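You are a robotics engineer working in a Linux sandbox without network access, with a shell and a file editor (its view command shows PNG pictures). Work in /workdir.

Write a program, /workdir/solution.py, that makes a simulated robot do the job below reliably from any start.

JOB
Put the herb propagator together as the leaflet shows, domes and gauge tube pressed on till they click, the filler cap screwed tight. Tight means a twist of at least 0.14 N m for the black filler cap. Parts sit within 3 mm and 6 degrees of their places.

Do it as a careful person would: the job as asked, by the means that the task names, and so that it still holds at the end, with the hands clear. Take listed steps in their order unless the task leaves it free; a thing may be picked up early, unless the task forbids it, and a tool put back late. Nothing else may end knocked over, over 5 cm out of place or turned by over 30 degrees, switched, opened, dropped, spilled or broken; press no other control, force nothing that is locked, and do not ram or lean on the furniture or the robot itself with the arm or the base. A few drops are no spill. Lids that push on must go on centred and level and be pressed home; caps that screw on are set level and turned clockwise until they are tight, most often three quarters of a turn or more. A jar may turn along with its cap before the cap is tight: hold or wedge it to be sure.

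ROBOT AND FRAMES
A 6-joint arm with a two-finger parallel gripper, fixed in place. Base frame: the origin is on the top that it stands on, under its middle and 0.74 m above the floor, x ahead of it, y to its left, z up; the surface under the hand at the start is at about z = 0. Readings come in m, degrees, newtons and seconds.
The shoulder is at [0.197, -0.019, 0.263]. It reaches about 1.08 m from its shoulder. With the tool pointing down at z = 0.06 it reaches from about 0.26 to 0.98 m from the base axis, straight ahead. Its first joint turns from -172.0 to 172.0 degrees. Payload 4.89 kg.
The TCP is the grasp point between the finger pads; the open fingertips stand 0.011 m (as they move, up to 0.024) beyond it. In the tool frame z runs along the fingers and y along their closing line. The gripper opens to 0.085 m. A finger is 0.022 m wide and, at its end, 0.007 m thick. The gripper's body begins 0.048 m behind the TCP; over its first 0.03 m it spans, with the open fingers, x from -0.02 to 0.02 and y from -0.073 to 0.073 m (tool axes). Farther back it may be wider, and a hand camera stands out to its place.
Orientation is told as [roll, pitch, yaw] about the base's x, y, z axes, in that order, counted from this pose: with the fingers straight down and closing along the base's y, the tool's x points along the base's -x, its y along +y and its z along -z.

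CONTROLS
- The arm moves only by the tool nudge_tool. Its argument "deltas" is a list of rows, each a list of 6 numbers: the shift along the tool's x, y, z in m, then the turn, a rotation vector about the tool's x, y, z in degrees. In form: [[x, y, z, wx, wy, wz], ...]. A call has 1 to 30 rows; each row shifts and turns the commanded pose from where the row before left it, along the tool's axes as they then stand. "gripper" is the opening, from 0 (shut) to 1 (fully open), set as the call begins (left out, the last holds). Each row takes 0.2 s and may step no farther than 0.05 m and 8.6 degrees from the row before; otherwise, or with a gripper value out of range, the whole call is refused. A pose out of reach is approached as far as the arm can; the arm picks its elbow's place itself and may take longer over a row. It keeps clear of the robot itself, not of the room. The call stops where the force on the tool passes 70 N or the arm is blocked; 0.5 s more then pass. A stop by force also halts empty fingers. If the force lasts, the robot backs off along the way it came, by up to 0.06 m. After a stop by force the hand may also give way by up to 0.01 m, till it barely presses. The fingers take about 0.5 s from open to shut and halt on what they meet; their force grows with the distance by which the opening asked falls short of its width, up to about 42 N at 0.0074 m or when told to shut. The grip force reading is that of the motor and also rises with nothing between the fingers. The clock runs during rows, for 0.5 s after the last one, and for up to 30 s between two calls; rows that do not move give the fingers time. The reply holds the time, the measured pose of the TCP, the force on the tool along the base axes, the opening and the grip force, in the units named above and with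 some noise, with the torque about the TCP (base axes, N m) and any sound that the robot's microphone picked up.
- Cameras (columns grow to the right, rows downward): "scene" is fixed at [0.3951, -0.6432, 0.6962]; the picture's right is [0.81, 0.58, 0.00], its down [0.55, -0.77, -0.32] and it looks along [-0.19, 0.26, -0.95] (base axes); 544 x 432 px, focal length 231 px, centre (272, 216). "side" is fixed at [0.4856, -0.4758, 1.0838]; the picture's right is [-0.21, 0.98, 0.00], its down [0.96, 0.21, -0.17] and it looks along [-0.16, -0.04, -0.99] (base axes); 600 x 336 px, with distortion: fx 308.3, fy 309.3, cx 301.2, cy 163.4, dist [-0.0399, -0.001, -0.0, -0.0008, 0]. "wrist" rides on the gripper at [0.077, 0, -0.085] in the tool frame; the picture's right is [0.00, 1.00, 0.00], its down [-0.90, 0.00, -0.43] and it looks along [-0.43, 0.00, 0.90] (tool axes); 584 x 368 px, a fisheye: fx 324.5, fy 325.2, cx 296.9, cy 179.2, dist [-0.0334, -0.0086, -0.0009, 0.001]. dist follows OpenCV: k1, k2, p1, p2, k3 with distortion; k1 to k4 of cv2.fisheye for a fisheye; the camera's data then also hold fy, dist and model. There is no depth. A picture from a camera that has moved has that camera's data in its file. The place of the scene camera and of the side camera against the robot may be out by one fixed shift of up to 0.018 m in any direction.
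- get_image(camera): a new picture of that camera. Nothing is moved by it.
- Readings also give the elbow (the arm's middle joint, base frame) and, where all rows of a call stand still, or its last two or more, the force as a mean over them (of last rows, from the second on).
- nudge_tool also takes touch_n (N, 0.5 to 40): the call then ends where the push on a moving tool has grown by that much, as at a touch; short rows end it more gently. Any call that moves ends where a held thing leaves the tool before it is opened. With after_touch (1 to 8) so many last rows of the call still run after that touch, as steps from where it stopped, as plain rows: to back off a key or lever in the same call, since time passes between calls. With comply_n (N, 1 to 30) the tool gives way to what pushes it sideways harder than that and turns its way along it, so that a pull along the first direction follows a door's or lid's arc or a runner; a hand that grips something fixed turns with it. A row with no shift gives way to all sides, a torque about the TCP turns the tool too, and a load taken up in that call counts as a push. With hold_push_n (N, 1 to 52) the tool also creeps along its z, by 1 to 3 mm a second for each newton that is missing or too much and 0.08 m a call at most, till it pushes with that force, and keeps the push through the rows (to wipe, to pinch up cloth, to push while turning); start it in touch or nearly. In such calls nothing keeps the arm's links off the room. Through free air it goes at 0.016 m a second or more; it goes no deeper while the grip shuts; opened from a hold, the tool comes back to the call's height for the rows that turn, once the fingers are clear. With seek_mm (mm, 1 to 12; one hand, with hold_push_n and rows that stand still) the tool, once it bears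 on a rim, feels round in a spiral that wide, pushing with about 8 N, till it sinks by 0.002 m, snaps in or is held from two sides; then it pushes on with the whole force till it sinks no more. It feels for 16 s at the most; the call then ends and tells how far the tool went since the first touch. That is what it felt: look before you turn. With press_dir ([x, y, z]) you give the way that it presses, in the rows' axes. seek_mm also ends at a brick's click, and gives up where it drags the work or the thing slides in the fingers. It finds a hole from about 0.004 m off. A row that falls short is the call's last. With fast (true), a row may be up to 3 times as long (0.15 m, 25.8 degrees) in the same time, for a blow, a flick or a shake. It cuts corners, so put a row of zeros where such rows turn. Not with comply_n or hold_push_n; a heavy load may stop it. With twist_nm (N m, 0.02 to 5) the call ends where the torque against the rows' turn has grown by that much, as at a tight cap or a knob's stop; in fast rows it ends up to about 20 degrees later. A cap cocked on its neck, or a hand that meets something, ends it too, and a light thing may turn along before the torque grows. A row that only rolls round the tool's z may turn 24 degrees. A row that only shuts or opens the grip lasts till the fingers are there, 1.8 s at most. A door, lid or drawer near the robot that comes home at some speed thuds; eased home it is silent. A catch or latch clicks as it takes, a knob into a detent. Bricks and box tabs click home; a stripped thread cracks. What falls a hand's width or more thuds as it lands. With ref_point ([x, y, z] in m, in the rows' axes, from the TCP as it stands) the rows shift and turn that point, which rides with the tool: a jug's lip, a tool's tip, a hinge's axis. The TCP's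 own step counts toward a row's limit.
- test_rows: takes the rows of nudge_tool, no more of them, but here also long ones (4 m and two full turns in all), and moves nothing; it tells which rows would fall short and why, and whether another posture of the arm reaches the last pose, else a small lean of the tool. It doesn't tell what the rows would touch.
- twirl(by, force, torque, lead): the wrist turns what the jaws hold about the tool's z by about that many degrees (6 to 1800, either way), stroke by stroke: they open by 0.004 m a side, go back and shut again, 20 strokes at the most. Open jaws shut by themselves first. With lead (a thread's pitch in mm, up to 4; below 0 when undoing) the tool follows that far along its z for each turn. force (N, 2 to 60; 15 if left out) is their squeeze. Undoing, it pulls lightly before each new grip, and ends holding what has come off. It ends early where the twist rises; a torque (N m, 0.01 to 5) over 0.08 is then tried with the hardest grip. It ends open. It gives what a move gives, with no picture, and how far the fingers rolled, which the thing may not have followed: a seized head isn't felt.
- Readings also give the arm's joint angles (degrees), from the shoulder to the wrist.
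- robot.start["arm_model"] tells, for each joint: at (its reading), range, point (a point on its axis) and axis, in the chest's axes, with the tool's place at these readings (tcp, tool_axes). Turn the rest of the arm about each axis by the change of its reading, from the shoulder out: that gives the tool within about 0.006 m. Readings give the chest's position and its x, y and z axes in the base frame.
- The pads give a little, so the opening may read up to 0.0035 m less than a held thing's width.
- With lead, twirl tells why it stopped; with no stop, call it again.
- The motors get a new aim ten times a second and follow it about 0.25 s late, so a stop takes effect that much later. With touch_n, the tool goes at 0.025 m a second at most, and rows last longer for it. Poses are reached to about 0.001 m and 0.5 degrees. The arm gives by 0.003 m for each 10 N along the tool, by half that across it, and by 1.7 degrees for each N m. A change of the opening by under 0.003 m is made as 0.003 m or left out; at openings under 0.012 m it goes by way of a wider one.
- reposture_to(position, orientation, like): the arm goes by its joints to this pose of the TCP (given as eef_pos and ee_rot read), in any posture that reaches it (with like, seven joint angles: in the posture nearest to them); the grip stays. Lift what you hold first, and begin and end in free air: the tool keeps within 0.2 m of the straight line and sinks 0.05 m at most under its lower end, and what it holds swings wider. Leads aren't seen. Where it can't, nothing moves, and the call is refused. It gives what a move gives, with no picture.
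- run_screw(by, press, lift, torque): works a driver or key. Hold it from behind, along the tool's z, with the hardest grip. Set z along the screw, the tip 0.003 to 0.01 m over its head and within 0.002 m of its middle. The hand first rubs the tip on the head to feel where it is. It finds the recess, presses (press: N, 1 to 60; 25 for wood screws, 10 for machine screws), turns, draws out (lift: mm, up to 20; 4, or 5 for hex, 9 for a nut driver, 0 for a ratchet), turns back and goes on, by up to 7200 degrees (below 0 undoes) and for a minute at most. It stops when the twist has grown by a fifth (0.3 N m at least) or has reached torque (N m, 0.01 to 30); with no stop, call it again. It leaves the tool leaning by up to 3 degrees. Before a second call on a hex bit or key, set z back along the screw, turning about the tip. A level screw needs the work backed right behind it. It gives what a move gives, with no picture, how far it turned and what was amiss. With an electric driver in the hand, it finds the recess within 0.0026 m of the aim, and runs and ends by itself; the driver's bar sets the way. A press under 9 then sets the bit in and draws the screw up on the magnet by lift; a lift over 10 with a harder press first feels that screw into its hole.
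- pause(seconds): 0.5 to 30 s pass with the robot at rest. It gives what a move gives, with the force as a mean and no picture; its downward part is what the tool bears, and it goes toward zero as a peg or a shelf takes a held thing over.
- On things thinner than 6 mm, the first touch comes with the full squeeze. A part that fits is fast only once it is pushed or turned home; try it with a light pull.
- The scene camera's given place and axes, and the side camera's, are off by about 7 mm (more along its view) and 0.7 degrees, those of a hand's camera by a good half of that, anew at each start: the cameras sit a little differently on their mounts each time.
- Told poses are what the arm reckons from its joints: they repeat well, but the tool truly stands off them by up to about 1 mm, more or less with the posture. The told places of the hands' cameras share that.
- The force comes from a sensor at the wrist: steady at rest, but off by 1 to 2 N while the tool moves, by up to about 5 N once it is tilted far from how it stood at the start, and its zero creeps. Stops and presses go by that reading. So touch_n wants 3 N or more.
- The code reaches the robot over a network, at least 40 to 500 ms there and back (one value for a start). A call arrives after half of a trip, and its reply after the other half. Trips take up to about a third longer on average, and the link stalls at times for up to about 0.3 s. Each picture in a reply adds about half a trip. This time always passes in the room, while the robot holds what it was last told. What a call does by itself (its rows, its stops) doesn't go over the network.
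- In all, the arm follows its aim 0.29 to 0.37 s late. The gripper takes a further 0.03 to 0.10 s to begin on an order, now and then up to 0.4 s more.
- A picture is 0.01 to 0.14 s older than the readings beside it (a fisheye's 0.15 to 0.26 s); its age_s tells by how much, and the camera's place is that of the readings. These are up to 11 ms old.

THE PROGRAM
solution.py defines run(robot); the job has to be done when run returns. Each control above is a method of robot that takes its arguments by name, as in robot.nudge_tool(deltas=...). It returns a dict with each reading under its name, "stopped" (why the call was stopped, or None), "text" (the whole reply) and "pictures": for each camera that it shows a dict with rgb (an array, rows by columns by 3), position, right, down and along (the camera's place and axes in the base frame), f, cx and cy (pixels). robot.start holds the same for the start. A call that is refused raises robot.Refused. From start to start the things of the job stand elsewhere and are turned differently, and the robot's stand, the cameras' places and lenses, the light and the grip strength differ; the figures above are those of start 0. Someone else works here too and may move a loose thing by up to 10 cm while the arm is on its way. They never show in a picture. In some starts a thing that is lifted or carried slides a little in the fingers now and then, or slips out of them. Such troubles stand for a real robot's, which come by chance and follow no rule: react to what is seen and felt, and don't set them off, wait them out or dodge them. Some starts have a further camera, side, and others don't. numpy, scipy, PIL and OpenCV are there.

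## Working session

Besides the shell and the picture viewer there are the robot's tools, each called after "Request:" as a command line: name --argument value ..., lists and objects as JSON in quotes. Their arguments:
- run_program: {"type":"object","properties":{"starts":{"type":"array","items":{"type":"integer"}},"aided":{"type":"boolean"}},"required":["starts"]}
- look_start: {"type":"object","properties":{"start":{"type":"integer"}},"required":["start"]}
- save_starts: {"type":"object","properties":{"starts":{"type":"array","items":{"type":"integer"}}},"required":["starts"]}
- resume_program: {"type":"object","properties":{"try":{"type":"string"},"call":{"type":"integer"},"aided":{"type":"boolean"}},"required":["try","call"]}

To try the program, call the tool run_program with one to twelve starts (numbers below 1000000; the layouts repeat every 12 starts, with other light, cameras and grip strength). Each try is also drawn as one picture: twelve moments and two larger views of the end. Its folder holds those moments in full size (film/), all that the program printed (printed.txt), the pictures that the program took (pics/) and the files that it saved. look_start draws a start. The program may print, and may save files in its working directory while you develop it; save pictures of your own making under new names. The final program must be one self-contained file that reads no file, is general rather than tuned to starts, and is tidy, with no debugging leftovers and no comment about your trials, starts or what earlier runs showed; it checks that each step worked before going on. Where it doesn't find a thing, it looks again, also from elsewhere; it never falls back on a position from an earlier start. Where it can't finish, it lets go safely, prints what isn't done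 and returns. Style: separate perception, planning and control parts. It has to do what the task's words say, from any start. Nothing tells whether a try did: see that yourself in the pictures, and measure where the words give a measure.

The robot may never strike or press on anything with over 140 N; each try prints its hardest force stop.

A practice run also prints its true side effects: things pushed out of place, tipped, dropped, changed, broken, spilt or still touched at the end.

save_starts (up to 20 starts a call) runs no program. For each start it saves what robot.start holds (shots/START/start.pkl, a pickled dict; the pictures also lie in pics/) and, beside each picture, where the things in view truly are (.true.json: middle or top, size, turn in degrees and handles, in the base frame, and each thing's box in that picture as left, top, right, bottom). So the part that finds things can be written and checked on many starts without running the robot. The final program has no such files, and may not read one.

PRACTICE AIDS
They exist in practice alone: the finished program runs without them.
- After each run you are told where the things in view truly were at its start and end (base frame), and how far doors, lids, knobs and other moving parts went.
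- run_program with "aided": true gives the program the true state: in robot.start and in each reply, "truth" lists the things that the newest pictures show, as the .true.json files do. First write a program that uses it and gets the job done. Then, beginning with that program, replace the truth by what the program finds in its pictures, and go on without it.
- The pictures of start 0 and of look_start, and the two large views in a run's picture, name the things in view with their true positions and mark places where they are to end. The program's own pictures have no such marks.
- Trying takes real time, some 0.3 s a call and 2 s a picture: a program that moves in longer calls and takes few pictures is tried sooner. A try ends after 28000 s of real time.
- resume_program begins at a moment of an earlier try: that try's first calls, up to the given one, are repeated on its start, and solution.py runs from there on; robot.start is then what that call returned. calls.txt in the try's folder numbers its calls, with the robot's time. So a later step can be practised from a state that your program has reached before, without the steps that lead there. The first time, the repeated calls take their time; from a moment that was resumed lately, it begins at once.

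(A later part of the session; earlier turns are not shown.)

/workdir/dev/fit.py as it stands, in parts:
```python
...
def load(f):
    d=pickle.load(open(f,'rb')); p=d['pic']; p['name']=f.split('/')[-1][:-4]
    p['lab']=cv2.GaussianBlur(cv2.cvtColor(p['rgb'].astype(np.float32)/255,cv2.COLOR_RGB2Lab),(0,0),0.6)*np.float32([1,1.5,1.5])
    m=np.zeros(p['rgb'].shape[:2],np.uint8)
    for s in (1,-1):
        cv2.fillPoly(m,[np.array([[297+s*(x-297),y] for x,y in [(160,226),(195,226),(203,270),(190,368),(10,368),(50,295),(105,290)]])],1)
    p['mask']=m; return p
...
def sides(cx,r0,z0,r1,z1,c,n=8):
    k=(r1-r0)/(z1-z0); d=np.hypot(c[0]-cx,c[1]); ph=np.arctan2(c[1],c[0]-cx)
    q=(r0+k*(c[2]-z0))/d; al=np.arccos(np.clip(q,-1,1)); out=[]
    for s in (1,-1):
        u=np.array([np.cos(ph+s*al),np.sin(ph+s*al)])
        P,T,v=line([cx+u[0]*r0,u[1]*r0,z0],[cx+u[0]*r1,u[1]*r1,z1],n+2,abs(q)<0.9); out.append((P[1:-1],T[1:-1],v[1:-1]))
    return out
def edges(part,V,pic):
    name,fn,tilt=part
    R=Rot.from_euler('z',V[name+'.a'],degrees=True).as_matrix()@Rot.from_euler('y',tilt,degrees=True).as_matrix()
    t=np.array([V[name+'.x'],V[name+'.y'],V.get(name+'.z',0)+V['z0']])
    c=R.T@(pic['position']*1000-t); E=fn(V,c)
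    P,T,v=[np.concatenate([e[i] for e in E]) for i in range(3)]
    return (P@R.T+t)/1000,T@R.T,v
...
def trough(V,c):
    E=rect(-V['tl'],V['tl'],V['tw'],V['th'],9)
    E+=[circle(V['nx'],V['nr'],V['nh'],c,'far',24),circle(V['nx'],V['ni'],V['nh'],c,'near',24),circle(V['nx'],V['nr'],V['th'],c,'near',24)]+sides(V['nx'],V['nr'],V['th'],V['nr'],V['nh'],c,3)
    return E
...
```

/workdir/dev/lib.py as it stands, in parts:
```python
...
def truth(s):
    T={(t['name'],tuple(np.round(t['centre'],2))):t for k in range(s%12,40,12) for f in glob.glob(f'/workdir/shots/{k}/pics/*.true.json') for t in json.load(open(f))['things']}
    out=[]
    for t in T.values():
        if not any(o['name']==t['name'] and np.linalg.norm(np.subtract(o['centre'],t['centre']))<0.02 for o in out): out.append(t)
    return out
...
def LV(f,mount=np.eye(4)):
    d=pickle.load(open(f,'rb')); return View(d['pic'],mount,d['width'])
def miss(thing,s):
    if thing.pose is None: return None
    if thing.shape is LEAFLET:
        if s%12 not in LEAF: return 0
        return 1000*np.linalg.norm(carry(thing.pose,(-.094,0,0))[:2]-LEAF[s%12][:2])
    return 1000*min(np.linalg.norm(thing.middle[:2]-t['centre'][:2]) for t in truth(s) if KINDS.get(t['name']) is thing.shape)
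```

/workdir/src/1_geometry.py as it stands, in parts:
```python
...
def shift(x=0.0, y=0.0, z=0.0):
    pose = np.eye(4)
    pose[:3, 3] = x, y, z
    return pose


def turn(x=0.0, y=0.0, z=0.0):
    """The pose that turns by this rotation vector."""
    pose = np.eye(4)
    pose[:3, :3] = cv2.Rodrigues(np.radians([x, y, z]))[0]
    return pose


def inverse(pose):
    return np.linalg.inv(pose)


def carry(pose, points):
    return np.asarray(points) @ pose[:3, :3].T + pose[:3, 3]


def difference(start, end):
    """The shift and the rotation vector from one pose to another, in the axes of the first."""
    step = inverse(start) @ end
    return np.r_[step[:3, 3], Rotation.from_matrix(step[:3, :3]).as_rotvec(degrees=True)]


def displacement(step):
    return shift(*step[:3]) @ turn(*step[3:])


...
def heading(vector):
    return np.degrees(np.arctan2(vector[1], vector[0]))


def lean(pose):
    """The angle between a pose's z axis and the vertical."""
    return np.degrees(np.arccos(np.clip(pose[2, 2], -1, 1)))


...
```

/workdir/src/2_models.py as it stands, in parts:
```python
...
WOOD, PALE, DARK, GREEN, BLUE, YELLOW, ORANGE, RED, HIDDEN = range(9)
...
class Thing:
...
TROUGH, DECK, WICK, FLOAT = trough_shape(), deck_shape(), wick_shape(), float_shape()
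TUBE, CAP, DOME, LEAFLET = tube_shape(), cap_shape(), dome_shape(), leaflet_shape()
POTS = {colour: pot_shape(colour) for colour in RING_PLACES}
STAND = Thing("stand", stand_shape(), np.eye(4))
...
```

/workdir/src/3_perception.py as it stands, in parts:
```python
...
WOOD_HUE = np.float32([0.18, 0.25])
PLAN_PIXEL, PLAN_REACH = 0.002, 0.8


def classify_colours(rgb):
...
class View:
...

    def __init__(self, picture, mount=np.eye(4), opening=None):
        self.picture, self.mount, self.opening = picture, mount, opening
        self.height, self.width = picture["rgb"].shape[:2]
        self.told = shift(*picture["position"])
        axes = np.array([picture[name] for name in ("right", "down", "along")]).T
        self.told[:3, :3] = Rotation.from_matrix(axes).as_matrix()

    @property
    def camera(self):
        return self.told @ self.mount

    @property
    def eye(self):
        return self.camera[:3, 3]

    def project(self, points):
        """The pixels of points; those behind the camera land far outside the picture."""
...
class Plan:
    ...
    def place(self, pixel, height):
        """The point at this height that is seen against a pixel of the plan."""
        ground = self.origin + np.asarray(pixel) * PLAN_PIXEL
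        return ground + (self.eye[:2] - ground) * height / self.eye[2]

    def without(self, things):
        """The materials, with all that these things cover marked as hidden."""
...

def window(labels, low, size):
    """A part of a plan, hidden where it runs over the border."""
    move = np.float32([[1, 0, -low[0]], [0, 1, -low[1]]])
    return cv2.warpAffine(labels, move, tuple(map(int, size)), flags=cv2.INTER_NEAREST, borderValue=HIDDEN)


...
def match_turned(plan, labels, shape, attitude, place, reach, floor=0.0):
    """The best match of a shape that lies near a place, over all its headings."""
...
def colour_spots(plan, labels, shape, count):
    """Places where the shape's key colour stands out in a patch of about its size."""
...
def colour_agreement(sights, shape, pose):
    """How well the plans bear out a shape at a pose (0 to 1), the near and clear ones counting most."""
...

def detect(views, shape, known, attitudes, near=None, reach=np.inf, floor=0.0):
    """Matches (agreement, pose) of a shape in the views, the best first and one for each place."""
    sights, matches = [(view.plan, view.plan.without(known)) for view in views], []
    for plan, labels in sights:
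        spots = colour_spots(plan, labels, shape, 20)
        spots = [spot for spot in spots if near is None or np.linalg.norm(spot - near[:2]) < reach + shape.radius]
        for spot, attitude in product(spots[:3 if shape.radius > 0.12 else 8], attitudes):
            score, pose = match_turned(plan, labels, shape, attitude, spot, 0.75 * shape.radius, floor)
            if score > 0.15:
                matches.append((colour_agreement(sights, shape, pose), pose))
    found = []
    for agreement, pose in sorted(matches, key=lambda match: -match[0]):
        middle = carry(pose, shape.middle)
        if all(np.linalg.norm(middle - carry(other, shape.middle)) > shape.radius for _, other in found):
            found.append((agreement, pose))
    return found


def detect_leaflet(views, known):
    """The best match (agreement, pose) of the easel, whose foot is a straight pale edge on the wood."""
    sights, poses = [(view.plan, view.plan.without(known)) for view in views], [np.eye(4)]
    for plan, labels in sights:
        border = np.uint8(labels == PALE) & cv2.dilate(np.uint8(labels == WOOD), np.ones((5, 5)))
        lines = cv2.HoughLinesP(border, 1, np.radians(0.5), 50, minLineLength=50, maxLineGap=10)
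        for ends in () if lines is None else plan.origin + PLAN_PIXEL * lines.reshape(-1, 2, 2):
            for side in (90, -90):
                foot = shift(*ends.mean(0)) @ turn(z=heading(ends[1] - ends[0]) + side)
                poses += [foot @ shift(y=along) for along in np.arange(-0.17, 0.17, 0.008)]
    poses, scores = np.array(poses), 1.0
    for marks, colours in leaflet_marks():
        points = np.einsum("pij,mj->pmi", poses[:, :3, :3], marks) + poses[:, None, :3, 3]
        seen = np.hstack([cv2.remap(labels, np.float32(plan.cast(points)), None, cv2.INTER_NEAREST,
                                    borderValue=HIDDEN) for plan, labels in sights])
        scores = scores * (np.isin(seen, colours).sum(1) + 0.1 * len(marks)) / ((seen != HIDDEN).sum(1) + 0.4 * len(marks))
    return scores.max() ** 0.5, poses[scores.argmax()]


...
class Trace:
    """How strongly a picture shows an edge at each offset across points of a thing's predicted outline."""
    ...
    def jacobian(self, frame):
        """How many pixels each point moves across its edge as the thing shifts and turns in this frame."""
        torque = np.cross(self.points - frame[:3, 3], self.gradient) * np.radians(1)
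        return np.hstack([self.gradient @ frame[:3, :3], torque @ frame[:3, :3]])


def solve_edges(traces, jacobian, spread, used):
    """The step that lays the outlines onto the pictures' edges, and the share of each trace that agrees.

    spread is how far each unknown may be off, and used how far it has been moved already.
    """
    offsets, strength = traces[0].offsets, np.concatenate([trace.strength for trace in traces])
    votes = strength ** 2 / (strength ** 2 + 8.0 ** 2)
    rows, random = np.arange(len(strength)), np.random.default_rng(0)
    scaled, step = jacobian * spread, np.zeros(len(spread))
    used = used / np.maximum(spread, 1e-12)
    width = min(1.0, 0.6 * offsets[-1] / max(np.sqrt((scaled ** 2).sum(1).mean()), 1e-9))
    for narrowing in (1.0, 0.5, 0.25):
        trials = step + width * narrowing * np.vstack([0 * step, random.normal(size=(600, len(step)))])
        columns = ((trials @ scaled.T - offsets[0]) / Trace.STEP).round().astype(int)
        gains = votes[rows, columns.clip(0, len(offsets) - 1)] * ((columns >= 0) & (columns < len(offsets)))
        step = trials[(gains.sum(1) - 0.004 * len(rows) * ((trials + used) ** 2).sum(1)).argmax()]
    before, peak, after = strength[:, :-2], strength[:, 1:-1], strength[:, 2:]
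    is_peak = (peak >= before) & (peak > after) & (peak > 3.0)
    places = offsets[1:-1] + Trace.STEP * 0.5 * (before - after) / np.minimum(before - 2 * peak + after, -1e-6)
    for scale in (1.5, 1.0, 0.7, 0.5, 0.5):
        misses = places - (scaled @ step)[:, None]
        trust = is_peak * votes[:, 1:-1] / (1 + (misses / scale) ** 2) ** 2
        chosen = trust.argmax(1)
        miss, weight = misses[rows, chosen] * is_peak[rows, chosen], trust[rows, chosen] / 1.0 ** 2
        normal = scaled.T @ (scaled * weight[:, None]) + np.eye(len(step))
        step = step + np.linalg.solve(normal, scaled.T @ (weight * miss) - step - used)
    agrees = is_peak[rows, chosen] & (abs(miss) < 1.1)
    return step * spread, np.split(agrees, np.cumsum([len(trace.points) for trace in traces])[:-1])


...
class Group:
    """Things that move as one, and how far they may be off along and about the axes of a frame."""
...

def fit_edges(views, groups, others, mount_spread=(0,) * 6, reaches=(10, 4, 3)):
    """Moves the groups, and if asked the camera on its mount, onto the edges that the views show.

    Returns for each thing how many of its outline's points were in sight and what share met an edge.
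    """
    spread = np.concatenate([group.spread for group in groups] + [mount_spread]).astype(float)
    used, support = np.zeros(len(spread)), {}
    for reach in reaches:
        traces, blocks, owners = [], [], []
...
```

```bash
cd /workdir; cut -c1-520 runs/008_start7/printed.txt | grep -v "^route\|^pre\|^lifted\|^hover\|^back\|^at" | head -90
```

```text
== deck 2 1.2466791971022397 (153.8 -490.1 30.8 | h-179.90 lean0.00) (258.9 -485.7 80.8 | h-178.78 lean0.00)
gripped (153.1 -491.3 31.0 | h-179.90 lean0.42) aim-meas [-0.69  1.2   0.17 -0.3  -0.3   0.  ] F [ 0.  -0.1  0. ] w 0.0281 29.4 None
near (258.5 -486.0 95.8 | h-178.90 lean0.36) aim-meas [-0.44  0.28 -0.03 -0.3  -0.2  -0.12] F [-0.4 -0.2 -0.5] w 0.0281 26.1 None
touch (258.3 -486.0 77.0 | h-178.90 lean0.36) aim-meas [ 0. -0.  0.  0.  0. -0.] F [-0.1 -0.2  1.3] w 0.0281 26.0 stopped in row 2: the force on the tool changed by as much as was asked; the commanded pose now lies on the row's line, as far along as the tool got
   TEXT: {"joints allow a turn about the tool's z of": [250.0, -90.0], 'stopped in row 2': "the force on the tool changed by as much as was asked; the commanded pose now lies on the row's line, as far along as the tool got"}
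   height over seat -3.822618735852018
still (258.3 -485.9 76.9 | h-178.80 lean0.36) aim-meas [ 0.  -0.1 -0.1 -0.   0.   0.1] F [-0.2  0.8  0.9] w 0.0281 26.2 None
open (258.3 -485.9 76.9 | h-178.90 lean0.36) aim-meas [ 0.  -0.1 -0.1  0.   0.  -0. ] F [-0.1  0.4 -0.1] w 0.0364 0.1 None
    T green herb trough [0.259, -0.523, 0.035] 91.0 0
    T cream pot deck [0.258, -0.494, 0.056] 91.0 0
== tube 5 11.565089657373123 (532.2 -389.0 26.5 | h66.40 lean45.00) (260.8 -400.4 99.8 | h106.22 lean45.00)
gripped (532.4 -388.5 26.2 | h66.70 lean45.10) aim-meas [-0.6   0.    0.14  0.01  0.1   0.21] F [0.5 0.3 1.7] w 0.0252 35.1 None
near (260.4 -400.1 114.0 | h106.10 lean45.10) aim-meas [ 0.31  0.3  -0.86  0.08 -0.1  -0.08] F [ 1.7 -0.9  0.7] w 0.0248 34.7 None
touch (260.5 -400.3 98.3 | h106.10 lean45.10) aim-meas [ 0. -0.  0. -0.  0. -0.] F [ 1.4 -1.   2.3] w 0.0248 34.3 stopped in row 2: the force on the tool changed by as much as was asked; the commanded pose now lies on the row's line, as far along as the tool got
   TEXT: {"joints allow a turn about the tool's z of": [170.0, -170.0], 'stopped in row 2': "the force on the tool changed by as much as was asked; the commanded pose now lies on the row's line, as far along as the tool got"}
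   height over seat -1.5269612029592816
still (260.5 -400.3 98.4 | h106.10 lean45.10) aim-meas [-0.07  0.    0.07 -0.    0.   -0.  ] F [ 1.1 -0.9  1.9] w 0.0248 35.2 None
push10 (260.6 -400.8 98.1 | h106.10 lean45.40) aim-meas [ 0.5   0.04  0.22 -0.   -0.3   0.  ] F [1.  0.  8.1] w 0.0248 34.5 None
   TEXT: {'mean force': [1.05, 0.09, 8.11], "joints allow a turn about the tool's z of": [170.0, -170.0]}
push20 (260.7 -401.0 97.0 | h106.00 lean45.40) aim-meas [ 1.44  0.   -0.39  0.07 -0.3  -0.07] F [ 2.7  0.3 18.4] w 0.0248 34.4 None
   TEXT: {'mean force': [2.31, -0.04, 16.37], "joints allow a turn about the tool's z of": [170.0, -170.0], 'heard': 'snap'}
push30 (260.7 -401.2 96.8 | h106.20 lean45.70) aim-meas [ 1.72  0.06 -0.39  0.13 -0.6   0.07] F [ 1.6  2.2 31.9] w 0.0248 34.4 None
   TEXT: {'mean force': [1.9, 1.61, 28.31], "joints allow a turn about the tool's z of": [170.0, -170.0]}
open (260.9 -401.4 96.9 | h105.90 lean45.50) aim-meas [ 1.82 -0.08 -0.15 -0.16 -0.4  -0.14] F [ 1.3 -1.2  0.4] w 0.0320 0.0 None
    T green herb trough [0.259, -0.523, 0.035] 91.0 0
    T clear gauge tube [0.257, -0.388, 0.076] -72.0 0
== pot 9 2.2476781154306407 (368.3 -583.5 62.5 | h150.00 lean0.00) (261.2 -593.7 91.1 | h91.22 lean0.00)
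gripped (368.1 -583.3 62.7 | h150.10 lean0.28) aim-meas [-0.27 -0.07  0.2   0.2  -0.2   0.1 ] F [0.1 0.5 2.8] w 0.0560 34.6 None
near (261.2 -593.8 105.4 | h91.40 lean0.20) aim-meas [ 0.12  0.04 -0.7  -0.   -0.2   0.18] F [0.  0.3 0.3] w 0.0560 34.5 None
touch (260.9 -593.9 87.6 | h91.50 lean0.30) aim-meas [ 0. -0.  0. -0.  0.  0.] F [0.  0.2 0.8] w 0.0560 34.0 stopped in row 2: the force on the tool changed by as much as was asked; the commanded pose now lies on the row's line, as far along as the tool got
   TEXT: {"joints allow a turn about the tool's z of": [170.0, -180.0], 'stopped in row 2': "the force on the tool changed by as much as was asked; the commanded pose now lies on the row's line, as far along as the tool got"}
   height over seat -3.499622640166039
still (260.9 -593.9 87.7 | h91.50 lean0.30) aim-meas [-0.  -0.   0.1 -0.   0.   0. ] F [0.  0.4 0.4] w 0.0560 34.6 None
open (260.9 -593.9 87.6 | h91.50 lean0.30) aim-meas [ 0. -0.  0. -0.  0.  0.] F [-0.2  0.1  0.2] w 0.0628 0.2 None
    T green herb trough [0.259, -0.523, 0.035] 91.0 0
    T cream pot deck [0.259, -0.495, 0.056] 91.0 0
    T orange basil pot [0.261, -0.595, 0.058] 26.0 0
    T yellow thyme pot [0.168, -0.86, 0.033] 111.0 0
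    T blue mint pot [0.418, -0.852, 0.033] -3.0 0
== dome 11 0.4408025930033634 (436.8 -391.4 77.0 | h120.00 lean0.00) (261.2 -593.7 153.0 | h91.22 lean0.00)
gripped (437.0 -391.2 77.0 | h119.90 lean0.10) aim-meas [-0.07 -0.27  0.01  0.1   0.   -0.1 ] F [ 0.3 -0.3  0.2] w 0.0137 25.2 None
near (261.2 -593.4 167.8 | h91.50 lean0.10) aim-meas [-0.28  0.03 -0.19 -0.1   0.    0.28] F [0.3 0.4 0.4] w 0.0137 25.1 None
touch (261.4 -594.0 150.2 | h91.50 lean0.00) aim-meas [ 0.  0.  0. -0.  0.  0.] F [0.2 0.1 1.1] w 0.0137 25.7 stopped in row 2: the force on the tool changed by as much as was asked; the commanded pose now lies on the row's line, as far along as the tool got
   TEXT: {"joints allow a turn about the tool's z of": [170.0, -180.0], 'stopped in row 2': "the force on the tool changed by as much as was asked; the commanded pose now lies on the row's line, as far along as the tool got"}
   height over seat -2.785302469413886
still (261.4 -593.9 150.3 | h91.50 lean0.00) aim-meas [-0.1 -0.   0.1 -0.   0.   0. ] F [0.3 0.  0.9] w 0.0137 25.2 None
push10 (261.4 -594.3 150.0 | h91.50 lean0.10) aim-meas [ 0.3   0.01 -0.2  -0.    0.1  -0.  ] F [-0.2  2.4  9.5] w 0.0137 25.3 None
   TEXT: {'mean force': [-0.27, 1.98, 8.51], "joints allow a turn about the tool's z of": [170.0, -180.0]}
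push20 (261.4 -594.4 148.7 | h91.40 lean0.32) aim-meas [ 0.39  0.01 -1.5  -0.1   0.3  -0.1 ] F [-0.9  3.4 18.6] w 0.0137 25.8 None
   TEXT: {'mean force': [-0.81, 3.19, 16.77], "joints allow a turn about the tool's z of": [170.0, -180.0], 'heard': 'snap'}
push30 (261.2 -595.1 145.4 | h91.40 lean0.41) aim-meas [ 0.  0.  0. -0.  0. -0.] F [-1.4  3.9 28.7] w 0.0137 27.1 None
   TEXT: {'mean force': [-1.14, 3.64, 25.23], "joints allow a turn about the tool's z of": [170.0, -180.0]}
open (261.1 -594.8 145.4 | h91.40 lean0.41) aim-meas [-0.3   0.09  0.   -0.    0.   -0.  ] F [ 0.3 -0.5  0.5] w 0.0203 0.0 None
    T green herb trough [0.259, -0.523, 0.035] 91.0 0
    T clear dome [0.293, -0.247, 0.031] -136.0 0
    T clear dome [0.185, -0.171, 0.031] 118.0 0
    T clear dome [0.261, -0.595, 0.103] -174.0 0
== cap 9 3.2372571987434724 (112.3 -303.0 28.0 | h30.00 lean10.00) (262.6 -658.7 88.0 | h91.22 lean10.00)
gripped (110.9 -303.3 27.6 | h30.00 lean10.10) aim-meas [ 1.27  0.44 -0.58  0.1   0.1   0.  ] F [ 0.9 -0.3  0.9] w 0.0360 34.3 None
near (262.3 -658.4 103.5 | h91.30 lean10.10) aim-meas [-0.19  0.31  0.59 -0.09  0.1   0.08] F [0.4 0.2 1.1] w 0.0360 34.7 None
touch (262.4 -658.6 96.8 | h91.30 lean10.00) aim-meas [ 0.  0. -0. -0. -0.  0.] F [-0.1 -0.1  1.4] w 0.0360 34.3 stopped in row 1: the force on the tool changed by as much as was asked; the commanded pose now lies on the row's line, as far along as the tool got
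   TEXT: {"joints allow a turn about the tool's z of": [170.0, -180.0], 'stopped in row 1': "the force on the tool changed by as much as was asked; the commanded pose now lies on the row's line, as far along as the tool got"}
   height over seat 8.849041718429234
still (262.4 -658.6 96.8 | h91.30 lean10.00) aim-meas [ 0.  0. -0. -0. -0.  0.] F [ 0.  -0.1  0.6] w 0.0360 34.4 None
```

```bash
cd /workdir && cut -c1-700 runs/009_start7/printed.txt | head -40; grep "==" runs/007_start7/printed.txt
```

```text
== cap 9 3.2372571987434724 (112.3 -303.0 28.0 | h30.00 lean10.00) (262.6 -658.7 88.0 | h91.22 lean10.00)
route [1, 12, 1] None
pre (123.6 -296.3 107.0 | h30.20 lean10.00) aim-meas [ 0.78  0.15  0.13 -0.07  0.    0.2 ] F [ 0.7 -0.2  0.6] w 0.0540 0.2 None
at (111.5 -303.0 28.0 | h30.20 lean10.00) aim-meas [ 0.68  0.4  -0.07 -0.07  0.    0.2 ] F [ 0.9 -0.1  1.3] w 0.0540 0.0 None
gripped (111.6 -303.0 28.0 | h30.20 lean10.00) aim-meas [ 0.59  0.35 -0.06 -0.07  0.    0.2 ] F [0.8 0.  1.4] w 0.0360 34.1 None
lifted (123.8 -295.9 107.0 | h30.20 lean10.00) aim-meas [ 0.41  0.4   0.2  -0.17  0.    0.2 ] F [ 0.8 -0.1  0.1] w 0.0360 34.1 None
route [1, 10, 1] None
hover (262.6 -659.0 127.6 | h91.10 lean9.80) aim-meas [ 0.26  0.02 -0.4   0.18 -0.2  -0.12] F [0.  0.4 0.1] w 0.0360 34.6 None
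near (262.7 -658.8 102.6 | h91.10 lean9.80) aim-meas [ 0.06 -0.08 -0.37  0.18 -0.2  -0.12] F [-0.4  0.6  0.6] w 0.0360 34.7 None
touch (262.4 -659.7 89.2 | h91.10 lean9.80) aim-meas [ 0. -0.  0.  0.  0.  0.] F [ 0.1 -0.5  0.8] w 0.0360 34.3 stopped in row 2: the force on the tool changed by as much as was asked; the commanded pose now lies on the row's line, as far along as the tool got
   TEXT: {"joints allow a turn about the tool's z of": [170.0, -180.0], 'stopped in row 2': "the force on the tool changed by as much as was asked; the commanded pose now lies on the row's line, as far along as the tool got"}
   height over seat 1.249041718429239
still (262.4 -659.6 89.1 | h91.10 lean9.80) aim-meas [-0.12 -0.   -0.08  0.2   0.    0.  ] F [-0.1  0.5  0.2] w 0.0360 34.7 None
    T black filler cap [0.263, -0.663, 0.07] -132.0 0
seek (261.9 -658.9 88.8 | h90.30 lean10.41) aim-meas [ 0.  0.  0. -0.  0.  0.] F [-0.2  0.3  0.7] w 0.0360 34.6 stopped in row 3: it sank and bears again, or is held from two sides; the commanded pose is now the measured one
   TEXT: {'mean force': [-0.48, 1.75, 7.92], "joints allow a turn about the tool's z of": [170.0, -180.0], 'the tool went since the first touch': [-0.0006, 0.0006, -0.0001], 'stopped in row 3': 'it sank and bears again, or is held from two sides; the commanded pose is now the measured one'}
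    T black filler cap [0.262, -0.663, 0.07] -133.0 0
open (261.9 -658.9 88.8 | h90.30 lean10.40) aim-meas [0.  0.  0.  0.1 0.  0. ] F [0.1 0.  0.1] w 0.0428 0.0 None
back (262.7 -644.4 167.5 | h90.30 lean10.40) aim-meas [-0.05 -0.32  0.03  0.1   0.    0.  ] F [ 0.   0.  -0.1] w 0.0428 0.0 None
    T green herb trough [0.259, -0.523, 0.035] 91.0 0
    T black filler cap [0.262, -0.663, 0.07] -133.0 0
round cap (259.1 -661.3 157.8 | h-79.70 lean0.00) aim-meas [ 0.  0.  0. -0.  0. -0.] F [ 0.1 -0.1  0.4] w 0.0547 0.1 None
twirl (259.1 -661.3 157.9 | h-79.70 lean0.10) aim-meas [ 0.  0.  0.  0. -0. -0.] F [ 0.2 -0.3  0.5] w 0.0000 34.0 the jaws are shut, and hold nothing
   TEXT: {'mean force': [0.24, -0.13, 0.43], 'fingers rolled': 0.0, 'strokes': 0}
    T green herb trough [0.259, -0.523, 0.035] 91.0 0
    T black filler cap [0.262, -0.663, 0.07] -133.0 0
twirl (259.1 -661.3 157.9 | h-79.70 lean0.10) aim-meas [ 0.  0.  0.  0. -0. -0.] F [ 0.3 -0.1  0.3] w 0.0000 34.0 the jaws are shut, and hold nothing
   TEXT: {'mean force': [0.24, -0.13, 0.43], 'fingers rolled': 0.0, 'strokes': 0}
    T green herb trough [0.259, -0.523, 0.035] 91.0 0
    T black filler cap [0.262, -0.663, 0.07] -133.0 0
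twirl (259.1 -661.3 157.9 | h-79.70 lean0.10) aim-meas [ 0.  0.  0.  0. -0. -0.] F [ 0.2 -0.5  0.4] w 0.0000 33.9 the jaws are shut, and hold nothing
   TEXT: {'mean force': [0.24, -0.18, 0.48], 'fingers rolled': 0.0, 'strokes': 0}
    T green herb trough [0.259, -0.523, 0.035] 91.0 0
    T black filler cap [0.262, -0.663, 0.07] -133.0 0
== wick 6 5.6002771056068195 (83.3 -898.1 33.9 | h118.70 lean0.00) (261.0 -581.7 39.4 | h91.22 lean0.00)
== float 11 0.5596070998994974 (200.6 -294.1 71.4 | h90.00 lean0.00) (256.8 -386.7 76.9 | h91.22 lean0.00)
== deck 2 1.2528465176264432 (140.6 -510.9 30.8 | h-179.91 lean0.00) (258.9 -485.7 80.8 | h-178.78 lean0.00)
== tube 5 11.438994410934326 (532.2 -389.0 26.5 | h66.40 lean45.00) (260.8 -400.4 107.8 | h106.22 lean45.00)
```

```bash
cd /workdir && python3 - <<'E'
import pickle,glob,numpy as np
for s in sorted(int(f.split('/')[1]) for f in glob.glob('shots/*/start.pkl')):
    S=pickle.load(open(f'shots/{s}/start.pkl','rb')); print(s,np.round(S['eef_pos'],2),np.round(S['ee_rot']),np.round(S['joint angles']),list(S['pictures']),end=' | ' if s%2==0 else '\n')
E
cat runs/010_start7/printed.txt | cut -c1-600 | head -30; ls runs/010_start7 runs/012_start0
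```

```text
0 [ 0.12 -0.51  0.35] [ 0.  0. -0.] [-98.   3.   0. 102. 104.  90. -98.] ['scene', 'wrist', 'side'] | 1 [0.51 0.12 0.36] [ 0. -0.  0.] [ -2.  -5.   0. 108. 103.  90.  -2.] ['scene', 'wrist', 'side']
2 [0.22 0.57 0.27] [0. 0. 0.] [ 61.  16.   0.  98. 114.  90.  61.] ['scene', 'wrist', 'side'] | 3 [ 0.05 -0.48  0.34] [0. 0. 0.] [-107.   -3.    0.  108.  105.   90. -107.] ['scene', 'wrist', 'side']
4 [0.52 0.13 0.36] [0. 0. 0.] [ -0.  -3.   0. 106. 103.  90.  -1.] ['scene', 'wrist', 'side'] | 5 [ 0.36 -0.45  0.29] [0. 0. 0.] [-71.   8.   0. 105. 112.  90. -71.] ['scene', 'wrist', 'side']
6 [ 0.23 -0.42  0.34] [0. 0. 0.] [-85.  -6.   0. 111. 105.  90. -85.] ['scene', 'wrist', 'side'] | 7 [ 0.32 -0.53  0.3 ] [0. 0. 0.] [-77.  14.   0.  96. 110.  90. -77.] ['scene', 'wrist', 'side']
8 [ 0.27 -0.39  0.34] [-0.  0.  0.] [-80.  -8.   0. 113. 106.  90. -80.] ['scene', 'wrist', 'side'] | 9 [ 0.4  -0.42  0.34] [0. 0. 0.] [-66.   5.   0. 100. 106.  90. -66.] ['scene', 'wrist', 'side']
10 [ 0.31 -0.35  0.36] [-0.  0.  0.] [-73. -10.   0. 111. 101.  90. -73.] ['scene', 'wrist', 'side'] | 11 [ 0.24 -0.44  0.3 ] [0. 0. 0.] [-85.  -1.   0. 112. 112.  90. -85.] ['scene', 'wrist', 'side']
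12 [ 0.34 -0.32  0.26] [-0.  0.  0.] [-67.  -6.   0. 124. 117.  90. -67.] ['scene', 'wrist', 'side'] | 13 [ 0.41 -0.27  0.35] [0. 0. 0.] [-55.  -8.   0. 111. 103.  90. -55.] ['scene', 'wrist', 'side']
14 [0.48 0.42 0.33] [-0.  0.  0.] [ 32.  15.   0.  91. 106.  90.  32.] ['scene', 'wrist', 'side'] | 15 [ 0.47 -0.36  0.26] [-0.  0.  0.] [-56.  10.   0. 106. 116.  90. -56.] ['scene', 'wrist', 'side']
17 [-0.02 -0.54  0.32] [0. 0. 0.] [-112.    8.    0.  100.  108.   90. -112.] ['scene', 'wrist', 'side']
18 [ 0.35 -0.33  0.34] [0. 0. 0.] [-66.  -8.   0. 113. 105.  90. -66.] ['scene', 'wrist', 'side'] | 19 [ 0.13 -0.51  0.31] [0. 0. 0.] [-97.   4.   0. 106. 110.  90. -97.] ['scene', 'wrist', 'side']
20 [ 0.04 -0.58  0.28] [ 0.  0. -0.] [-105.   14.    0.  100.  113.   90. -105.] ['scene', 'wrist', 'side'] | 21 [ 0.38 -0.46  0.36] [0. 0. 0.] [-69.   8.   0.  94. 102.  90. -69.] ['scene', 'wrist', 'side']
22 [ 0.02 -0.47  0.3 ] [-0.  0.  0.] [-111.   -1.    0.  113.  112.   90. -111.] ['scene', 'wrist', 'side'] | 23 [ 0.48 -0.4   0.26] [0. 0. 0.] [-57.  15.   0. 100. 115.  90. -57.] ['scene', 'wrist', 'side']
24 [ 0.47 -0.22  0.34] [-0.  0.  0.] [-44.  -4.   0. 110. 106.  90. -44.] ['scene', 'wrist', 'side'] | 26 [0.07 0.62 0.34] [0. 0. 0.] [ 76.  18.   0.  85. 103.  90.  76.] ['scene', 'wrist', 'side'] | 27 [ 0.56 -0.18  0.36] [ 0.  0. -0.] [-34.   4.   0.  98. 102.  90. -34.] ['scene', 'wrist', 'side']
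29 [ 0.11 -0.56  0.26] [0. 0. 0.] [-99.  13.   0. 103. 116.  90. -99.] ['scene', 'wrist', 'side']
30 [ 0.47 -0.14  0.33] [0. 0. 0.] [-37.  -8.   0. 115. 107.  90. -37.] ['scene', 'wrist', 'side'] | 31 [ 0.48 -0.29  0.34] [0. 0. 0.] [-49.   2.   0. 104. 106.  90. -49.] ['scene', 'wrist', 'side']
32 [ 0.47 -0.17  0.29] [0. 0. 0.] [-40.  -4.   0. 118. 113.  90. -40.] ['scene', 'wrist', 'side'] | 33 [ 0.5  -0.17  0.26] [0. 0. 0.] [-38.   1.   0. 117. 118.  90. -38.] ['scene', 'wrist', 'side']
[-84.1344  40.9854  89.0409 130.0263  90.       4.6456] [-83.4698  30.2042  98.0623 138.5744  91.4208   6.1294]
round cap (262.5 -661.7 89.8 | h91.10 lean0.14) aim-meas [ 0.03  0.18  0.09  0.1   0.1  -0.12] F [ 0.7 -0.2  0.8] w 0.0547 0.1 None
twirl (262.4 -662.2 87.6 | h91.50 lean0.58) aim-meas [ 0.  0.  0.  0. -0. -0.] F [ 0.2 -0.2  0.1] w 0.0536 0.2 None
   TEXT: {'mean force': [0.15, -0.22, 0.02], 'fingers rolled': 360.0, 'strokes': 4}
    T green herb trough [0.259, -0.523, 0.035] 91.0 0
    T black filler cap [0.262, -0.663, 0.067] -133.0 0
t: 231.0
eef_pos: [0.2624, -0.6622, 0.0876]
ee_rot: [-0.3, -0.5, -88.5]
contact_force: [0.2, -0.2, 0.1]
mean force: [0.15, -0.22, 0.02]
ft_torque: [0.03, 0.04, 0.0]
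width: 0.0536
finger_force: 0.2
joint angles: [-84.0, 41.1, 0.0, 89.3, 130.9, 90.4, 4.5]
elbow: [0.0961, -0.277, 0.5831]
chest position: [0.0002, 0.0001, 0.2629]
chest axes: [[1.0, 0.0, 0.0], [0.0, 1.0, 0.0], [0.0, 0.0, 1.0]]
fingers rolled: 360.0
strokes: 4
twirl (262.3 -661.7 86.9 | h93.90 lean0.81) aim-meas [ 0. -0.  0.  0.  0. -0.] F [ 0.3 -0.3  0.3] w 0.0527 0.0 the twist at the wrist rose to the torque asked for
   TEXT: {'mean force': [0.3, -0.27, 0.4], 'fingers rolled': 171.0, 'strokes': 4}
    T green herb trough [0.259, -0.523, 0.035] 91.0 0
    T black filler cap [0.262, -0.663, 0.065] 58.0 0
t: 258.4
eef_pos: [0.2623, -0.6617, 0.0869]
ee_rot: [-0.7, -0.4, -86.1]
contact_force: [0.3, -0.3, 0.3]
mean force: [0.3, -0.27, 0.4]
ft_torque: [0.02, 0.06, -0.01]
runs/010_start7:
calls.txt
cap_above.pkl
cap_end.pkl
film
film.png
pics
printed.txt
solution.py

runs/012_start0:
c0.pkl
c1.pkl
c2.pkl
c3.pkl
calls.txt
film
film.png
pics
printed.txt
s0.pkl
s1.pkl
s2.pkl
s3.pkl
solution.py
```

```bash
cd /workdir && python3 - <<'E'
s=open('src/3_perception.py').read()
old=s[s.index("def detect(views"):s.index("def detect_leaflet")]
new='''def detect(sights, shape, attitude, near=None, reach=np.inf, floor=0.0):
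    """Matches (agreement, pose) of a shape that lies in an attitude, the best first and one for each place."""
    matches = []
    for plan, labels in sights:
        spots = colour_spots(plan, labels, shape, 20)
        spots = [spot for spot in spots if near is None or np.linalg.norm(spot - near[:2]) < reach + shape.radius]
        for spot in spots[:3 if shape.radius > 0.12 else 8]:
            score, pose = match_turned(plan, labels, shape, attitude, spot, 0.75 * shape.radius, floor)
            if score > 0.15:
                matches.append((colour_agreement(sights, shape, pose), pose))
    found = []
    for agreement, pose in sorted(matches, key=lambda match: -match[0]):
        middle = carry(pose, shape.middle)
        if all(np.linalg.norm(middle - carry(other, shape.middle)) > shape.radius for _, other in found):
            found.append((agreement, pose))
    return found


'''
s=s.replace(old,new)
s=s.replace('''def detect_leaflet(views, known):''','''def detect_leaflet(sights):''').replace('''    sights, poses = [(view.plan, view.plan.without(known)) for view in views], [np.eye(4)]
''','''    poses = [np.eye(4)]
''')
s=s.replace('''def window(labels''','''def sights_of(views, known):
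    """Each view's plan, and its materials where no known thing covers them."""
    return [(view.plan, view.plan.without(known)) for view in views]


def window(labels''')
old=s[s.index("def fit_edges"):]
new='''def fit_edges(views, groups, others, reaches, mount_spread=(0,) * 6):
    """Moves the groups, and if asked the camera on its mount, onto the edges that the views show.

    Each round searches a reach in pixels. Returns the share of the outlines in sight that met an edge.
    """
    spread = np.concatenate([group.spread for group in groups] + [mount_spread]).astype(float)
    used = np.zeros(len(spread))
    for reach in reaches:
        traces, blocks = [], []
        for view, (index, group) in product(views, enumerate(groups)):
            for thing in group.things:
                trace = Trace(view, thing, others, reach)
                block = np.zeros((len(trace.points), len(spread)))
                block[:, 6 * index:6 * index + 6] = trace.jacobian(group.frame)
                block[:, -6:] = -trace.jacobian(view.camera)
                traces.append(trace)
                blocks.append(block)
        if sum(map(len, blocks)) < 8:
            return 0.0
        step, agrees = solve_edges(traces, np.vstack(blocks), spread, used)
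        used += step
        for index, group in enumerate(groups):
            move = group.frame @ displacement(step[6 * index:6 * index + 6]) @ inverse(group.frame)
            group.frame = move @ group.frame
            for thing in group.things:
                thing.pose = move @ thing.pose
        for view in views:
            view.mount = view.mount @ displacement(step[-6:])
    return agrees.sum() / (len(agrees) + 4)


def on_level(shifted, turned):
    """The spread of a thing that can only slide and turn on what it stands on."""
    return shifted, shifted, 0, 0, 0, turned


class Scene:
    """Where everything stands, as far as the pictures have shown."""

    def __init__(self):
        self.mount = np.eye(4)                      # how the hand camera sits off its told place
        self.things = [STAND]
        self.assembly = []                          # the trough and all that has been put into it

    def others(self, *things):
        return [other for other in self.things if other.pose is not None and other not in things]

    def fit(self, views, things, spread, frame=None, reaches=(14, 6, 3)):
        """Settles things that move as one onto their edges; returns the share of the outline that met one."""
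        group = Group(things, shift(*things[0].middle) if frame is None else frame, spread)
        return fit_edges(views, [group], self.others(), reaches)

    def calibrate(self, views, things):
        """Finds how the camera sits on the hand, from pictures of the same things from several sides."""
        groups = [Group([thing], shift(*thing.middle), on_level(0.005, 1)) for thing in things]
        support = fit_edges(views, groups, self.others(), (14, 8, 4, 3), (0.003,) * 3 + (0.4,) * 3)
        self.mount = views[0].mount
        return support

    def search(self, views, part, attitudes, reach=np.inf):
        """The best match (score, pose) of a part on the top, by its colours and then by its edges."""
        others = self.others(part, *self.assembly if part in self.assembly else ())
        sights, best = sights_of(views, others), (0.0, None)
        near = part.middle if reach < np.inf else None
        for attitude in attitudes:
            matches = detect(sights, part.shape, attitude, near, reach)
            for agreement, pose in matches[:3]:
                if agreement < max(0.2, 0.6 * matches[0][0]):
                    break
                centre = shift(*carry(pose, part.shape.middle))
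                has_ends = part.shape.spin == 1 or lean(attitude) > 45
                for end_for_end in (0, 180) if has_ends else (0,):
                    trial = Thing(part.name, part.shape, centre @ turn(z=end_for_end) @ inverse(centre) @ pose)
                    spread = on_level(0.005, min(8, 0.3 / part.shape.radius))
                    support = fit_edges(views, [Group([trial], centre, spread)], others, (14, 6, 3))
                    score = np.sqrt(support * colour_agreement(sights, part.shape, trial.pose))
                    best = max(best, (score, trial.pose), key=lambda match: match[0])
        return best

    def move_assembly(self, pose):
        move = pose @ inverse(self.assembly[0].pose)
        for thing in self.assembly:
            thing.pose = move @ thing.pose
'''
s=s.replace(old,new)
s=s.replace('''    """The step that lays the outlines onto the pictures' edges, and the share of each trace that agrees.
''','''    """The step that lays the outlines onto the pictures' edges, and which of their points then meet one.
''')
s=s.replace('''    agrees = is_peak[rows, chosen] & (abs(miss) < 1.1)
    return step * spread, np.split(agrees, np.cumsum([len(trace.points) for trace in traces])[:-1])
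''','''    return step * spread, is_peak[rows, chosen] & (abs(miss) < 1.1)
''').replace(" / 1.0 ** 2","")
open('src/3_perception.py','w').write(s)
E
cat > dev/t.py <<'E'
exec(open('dev/lib.py').read())
ORDER=[('dk',DECK),('wk',WICK),('po',POTS[ORANGE]),('py',POTS[YELLOW]),('pb',POTS[BLUE]),('fl',FLOAT),('d',DOME),('d',DOME),('d',DOME),('cap',CAP),('tu',TUBE)]
for s in map(int,sys.argv[1:]):
    vs=[LV(f'runs/012_start{s}/{c}{k}.pkl') for c in 'sc' for k in range(4)]; out=f'{s:2d}'; t=time.time()
    sc=Scene(); tr=Thing('tr',TROUGH); a,tr.pose=sc.search(vs[:4],tr,[np.eye(4)]); sc.things.append(tr)
    ty=[x for x in truth(s) if 'trough' in x['name']][0]['yaw']
    out+=' tr %02d(%d,%d)'%(100*a,miss(tr,s),(heading(tr.pose[:3,0])-ty+180)%360-180)
    sc.things.append(Thing('lf',LEAFLET,detect_leaflet(sights_of(vs[:4],sc.others()))[1]))
    sup=sc.calibrate(vs,[tr]); m1=difference(np.eye(4),sc.mount)*[1e3,1e3,1e3,1,1,1]
    for v in vs: v.__dict__.pop('plan',None)
    for n,sh in ORDER:
        th=Thing(n,sh); a,th.pose=sc.search(vs[:4],th,[turn(y=90) if sh is TUBE else np.eye(4)]); sc.things.append(th)
        if th.pose is None: out+=f' {n} none'; continue
        out+=f' {n} %02d(%d)'%(100*a,miss(th,s))
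        if sh is TUBE: out+=' h%d'%heading(th.pose[:3,2])+' ty%d'%[x for x in truth(s) if 'tube' in x['name']][0]['yaw']
    sup2=sc.calibrate(vs,[tr,sc.things[3]]); m2=difference(np.eye(4),sc.mount)*[1e3,1e3,1e3,1,1,1]
    print(out,'%.0fs'%(time.time()-t)); print('    ',round(sup,2),m1.round(2),round(sup2,2),(m2-m1).round(2))
E
(python3 dev/t.py 0 1 2 3 4 5 > /tmp/a.txt & python3 dev/t.py 6 19 8 9 10 11 > /tmp/b.txt; wait); cat /tmp/a.txt /tmp/b.txt
```

```text
 0 tr 68(1,0) dk 66(1) wk 84(1) po 77(1) py 79(0) pb 80(1) fl 84(1) d 93(0) d 92(2) d 80(1) cap 83(2) tu 91(1) h-45 ty154 20s
     0.98 [-2.49 -0.54  6.99 -0.16  0.25  0.15] 0.91 [ 0.02  0.15  0.12  0.06 -0.02 -0.01]
 1 tr 71(5,0) dk 71(1) wk 73(1) po 77(2) py 85(1) pb 82(1) fl 88(1) d 96(1) d 94(1) d 94(0) cap 85(1) tu 91(0) h104 ty-75 21s
     0.99 [ 2.9   0.48  2.92 -0.61  0.21  0.05] 0.94 [-0.01  0.18 -0.01  0.05 -0.    0.01]
 2 tr 79(0,0) dk 73(2) wk 79(3) po 83(2) py 85(3) pb 83(2) fl 89(3) d 94(2) d 94(3) d 93(3) cap 76(3) tu 82(5) h140 ty-1 20s
     0.99 [ 2.44 -1.94  1.08 -0.1  -0.18 -0.09] 0.98 [-0.09  0.1   0.01  0.02  0.01  0.03]
 3 tr 57(6,0) dk 70(0) wk 89(2) po 78(2) py 81(2) pb 81(2) fl 67(1) d 96(0) d 96(0) d 90(1) cap 85(0) tu 79(0) h103 ty-6 18s
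     0.98 [ 4.44 -3.02 -5.54  0.05  0.06  0.  ] 0.93 [ 0.32  0.13  0.03  0.04 -0.07 -0.01]
 4 tr 61(2,0) dk 63(1) wk 74(0) po 75(1) py 74(0) pb 80(0) fl 90(0) d 95(1) d 93(1) d 84(2) cap 76(3) tu 86(2) h-97 ty97 18s
     0.98 [-0.05  0.59 10.75 -0.16  0.12  0.02] 0.91 [-0.11  0.07 -0.01  0.03  0.03 -0.04]
 5 tr 52(0,0) dk 69(1) wk 75(2) po 77(1) py 80(1) pb 82(1) fl 88(1) d 96(1) d 95(1) d 89(2) cap 85(1) tu 90(4) h154 ty23 19s
     0.99 [-4.11  2.66  3.61  0.04  0.28  0.12] 0.91 [ 0.18  0.19 -0.04  0.04 -0.04  0.  ]
 6 tr 53(6,0) dk 68(0) wk 78(1) po 69(2) py 77(1) pb 71(3) fl 83(2) d 93(1) d 92(1) d 91(1) cap 76(0) tu 82(0) h-120 ty74 19s
     0.99 [-7.2  -4.15 -6.82 -0.49 -0.02  0.07] 0.86 [ 0.13  0.15  0.09  0.04 -0.03 -0.02]
19 tr 69(6,0) dk 70(1) wk 89(2) po 88(0) py 82(0) pb 79(0) fl 89(2) d 96(1) d 92(2) d 64(3) cap 85(2) tu 87(2) h62 ty-104 20s
     0.98 [-3.39  5.5   3.16 -0.13  0.28  0.22] 0.95 [-0.01  0.12 -0.02  0.04 -0.01  0.01]
 8 tr 87(2,0) dk 67(1) wk 84(1) po 86(2) py 82(2) pb 81(2) fl 87(1) d 95(1) d 94(0) d 93(1) cap 86(0) tu 91(0) h90 ty-92 21s
     0.98 [ 0.54 -1.62  2.35 -0.18 -0.    0.04] 0.93 [ 0.09 -0.02  0.03  0.02 -0.02  0.05]
 9 tr 61(0,179) dk 71(1) wk 90(2) po 87(1) py 87(0) pb 83(0) fl 92(1) d 97(1) d 96(1) d 96(1) cap 85(1) tu 84(0) h-74 ty94 20s
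     0.81 [ 2.06  1.61  0.24 -0.19  0.11 -0.02] 0.88 [ 0.05  0.07  0.02  0.02 -0.01 -0.01]
10 tr 57(1,0) dk 68(1) wk 87(1) po 78(1) py 77(0) pb 79(1) fl 65(2) d 93(2) d 88(2) d 86(2) cap 81(2) tu 82(2) h0 ty179 18s
     0.98 [-4.    0.34 -2.63 -0.24  0.15  0.16] 0.89 [ 0.13  0.17 -0.01  0.05 -0.03 -0.02]
11 tr 65(8,0) dk 48(6) wk 78(9) po 65(5) py 52(5) pb 49(4) fl 61(5) d 65(7) d 63(6) d 46(3) cap 59(3) tu 81(2) h-146 ty62 19s
     0.67 [-2.59 -2.94 -5.75 -0.66  0.13  0.16] 0.89 [-1.44  5.94  2.58  0.08 -0.   -0.04]
```

```bash
cd /workdir && python3 - <<'E'
s=open('src/3_perception.py').read()
old=s[s.index("    def calibrate(self"):s.index("    def search(self")]
new='''    def calibrate(self, far, near, trough):
        """Finds how the camera sits on the hand, and which way the trough points, from views all round it."""
        results = []
        for pose in (trough.pose, trough.pose @ turn(z=180)):
            trough.pose = pose
            for view in far + near:
                view.remount(self.mount)
            for views in (far, far + near, far + near):
                for view in views:
                    view.remount(far[0].mount)
                support = fit_edges(views, [Group([trough], trough.pose, on_level(0.006, 1))], self.others(),
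                                    (16, 8, 3), MOUNT_SPREAD)
            results.append((support, trough.pose, far[0].mount))
        support, trough.pose, self.mount = max(results, key=lambda result: result[0])
        for view in far + near:
            view.remount(self.mount)
        return support

'''
new=new.replace('''            for view in far + near:
                view.remount(self.mount)
            for views in (far,''','''            far[0].remount(self.mount)
            for views in (far,''')
s=s.replace(old,new)
s=s.replace('''    @property
    def camera(self):''','''    def remount(self, mount):
        self.mount = mount
        self.__dict__.pop("plan", None)

    @property
    def camera(self):''')
s=s.replace("            view.mount = view.mount @ displacement(step[-6:])","            if any(mount_spread):\n                view.remount(view.mount @ displacement(step[-6:]))")
s=s.replace("PLAN_PIXEL, PLAN_REACH = 0.002, 0.8\n","PLAN_PIXEL, PLAN_REACH = 0.002, 0.8\nMOUNT_SPREAD = (0.004, 0.004, 0.005, 0.4, 0.4, 0.3)\n")
open('src/3_perception.py','w').write(s)
E
cat > dev/t5.py <<'E'
exec(open('dev/lib.py').read())
for s in map(int,sys.argv[1:]):
    vs=[LV(f'runs/012_start{s}/{c}{k}.pkl') for c in 'sc' for k in range(4)]; out=f'{s:2d}'; t=time.time()
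    sc=Scene(); tr=Thing('tr',TROUGH,detect(sights_of(vs[:4],[STAND]),TROUGH,np.eye(4))[0][1]); sc.things.append(tr)
    ty=[x for x in truth(s) if 'trough' in x['name']][0]['yaw']
    sup=sc.calibrate(vs[:4],vs[4:],tr); m1=difference(np.eye(4),sc.mount)*[1e3,1e3,1e3,1,1,1]
    print(s,'(%.1f,%.1f)'%(miss(tr,s),(heading(tr.pose[:3,0])-ty+180)%360-180),round(sup,2),m1.round(2),'%.0fs'%(time.time()-t))
E
(python3 dev/t5.py 0 1 2 3 4 5 > /tmp/a.txt & python3 dev/t5.py 6 19 8 9 10 11 > /tmp/b.txt; wait); cat /tmp/a.txt /tmp/b.txt
```

```text
0 (1.1,0.2) 0.99 [-2.63 -0.55  7.03 -0.16  0.29  0.07] 5s
1 (1.2,-0.0) 0.99 [ 2.77  0.45  2.92 -0.61  0.26 -0.04] 5s
2 (0.2,-0.1) 0.99 [ 2.41 -1.95  1.08 -0.1  -0.17 -0.13] 4s
3 (0.7,0.4) 0.99 [ 4.41 -3.04 -5.56  0.04  0.07 -0.03] 5s
4 (0.8,0.0) 0.98 [ 0.05  0.58 10.78 -0.16  0.09  0.08] 4s
5 (0.3,-0.1) 0.99 [-4.08  2.7   3.64  0.04  0.26  0.18] 5s
6 (0.9,-0.4) 0.99 [-7.28 -4.2  -6.85 -0.5  -0.    0.04] 5s
19 (1.0,-0.1) 0.99 [-3.44  5.51  3.19 -0.13  0.29  0.22] 5s
8 (1.4,-0.2) 0.98 [ 0.67 -1.64  2.36 -0.19 -0.04  0.12] 5s
9 (1.1,-0.1) 0.99 [ 2.1   1.61  0.2  -0.19  0.1  -0.01] 5s
10 (1.5,0.0) 0.98 [-4.14  0.34 -2.64 -0.25  0.19  0.09] 5s
11 (1.1,-0.1) 0.99 [-4.07  2.91 -3.24 -0.6   0.13  0.17] 4s
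```

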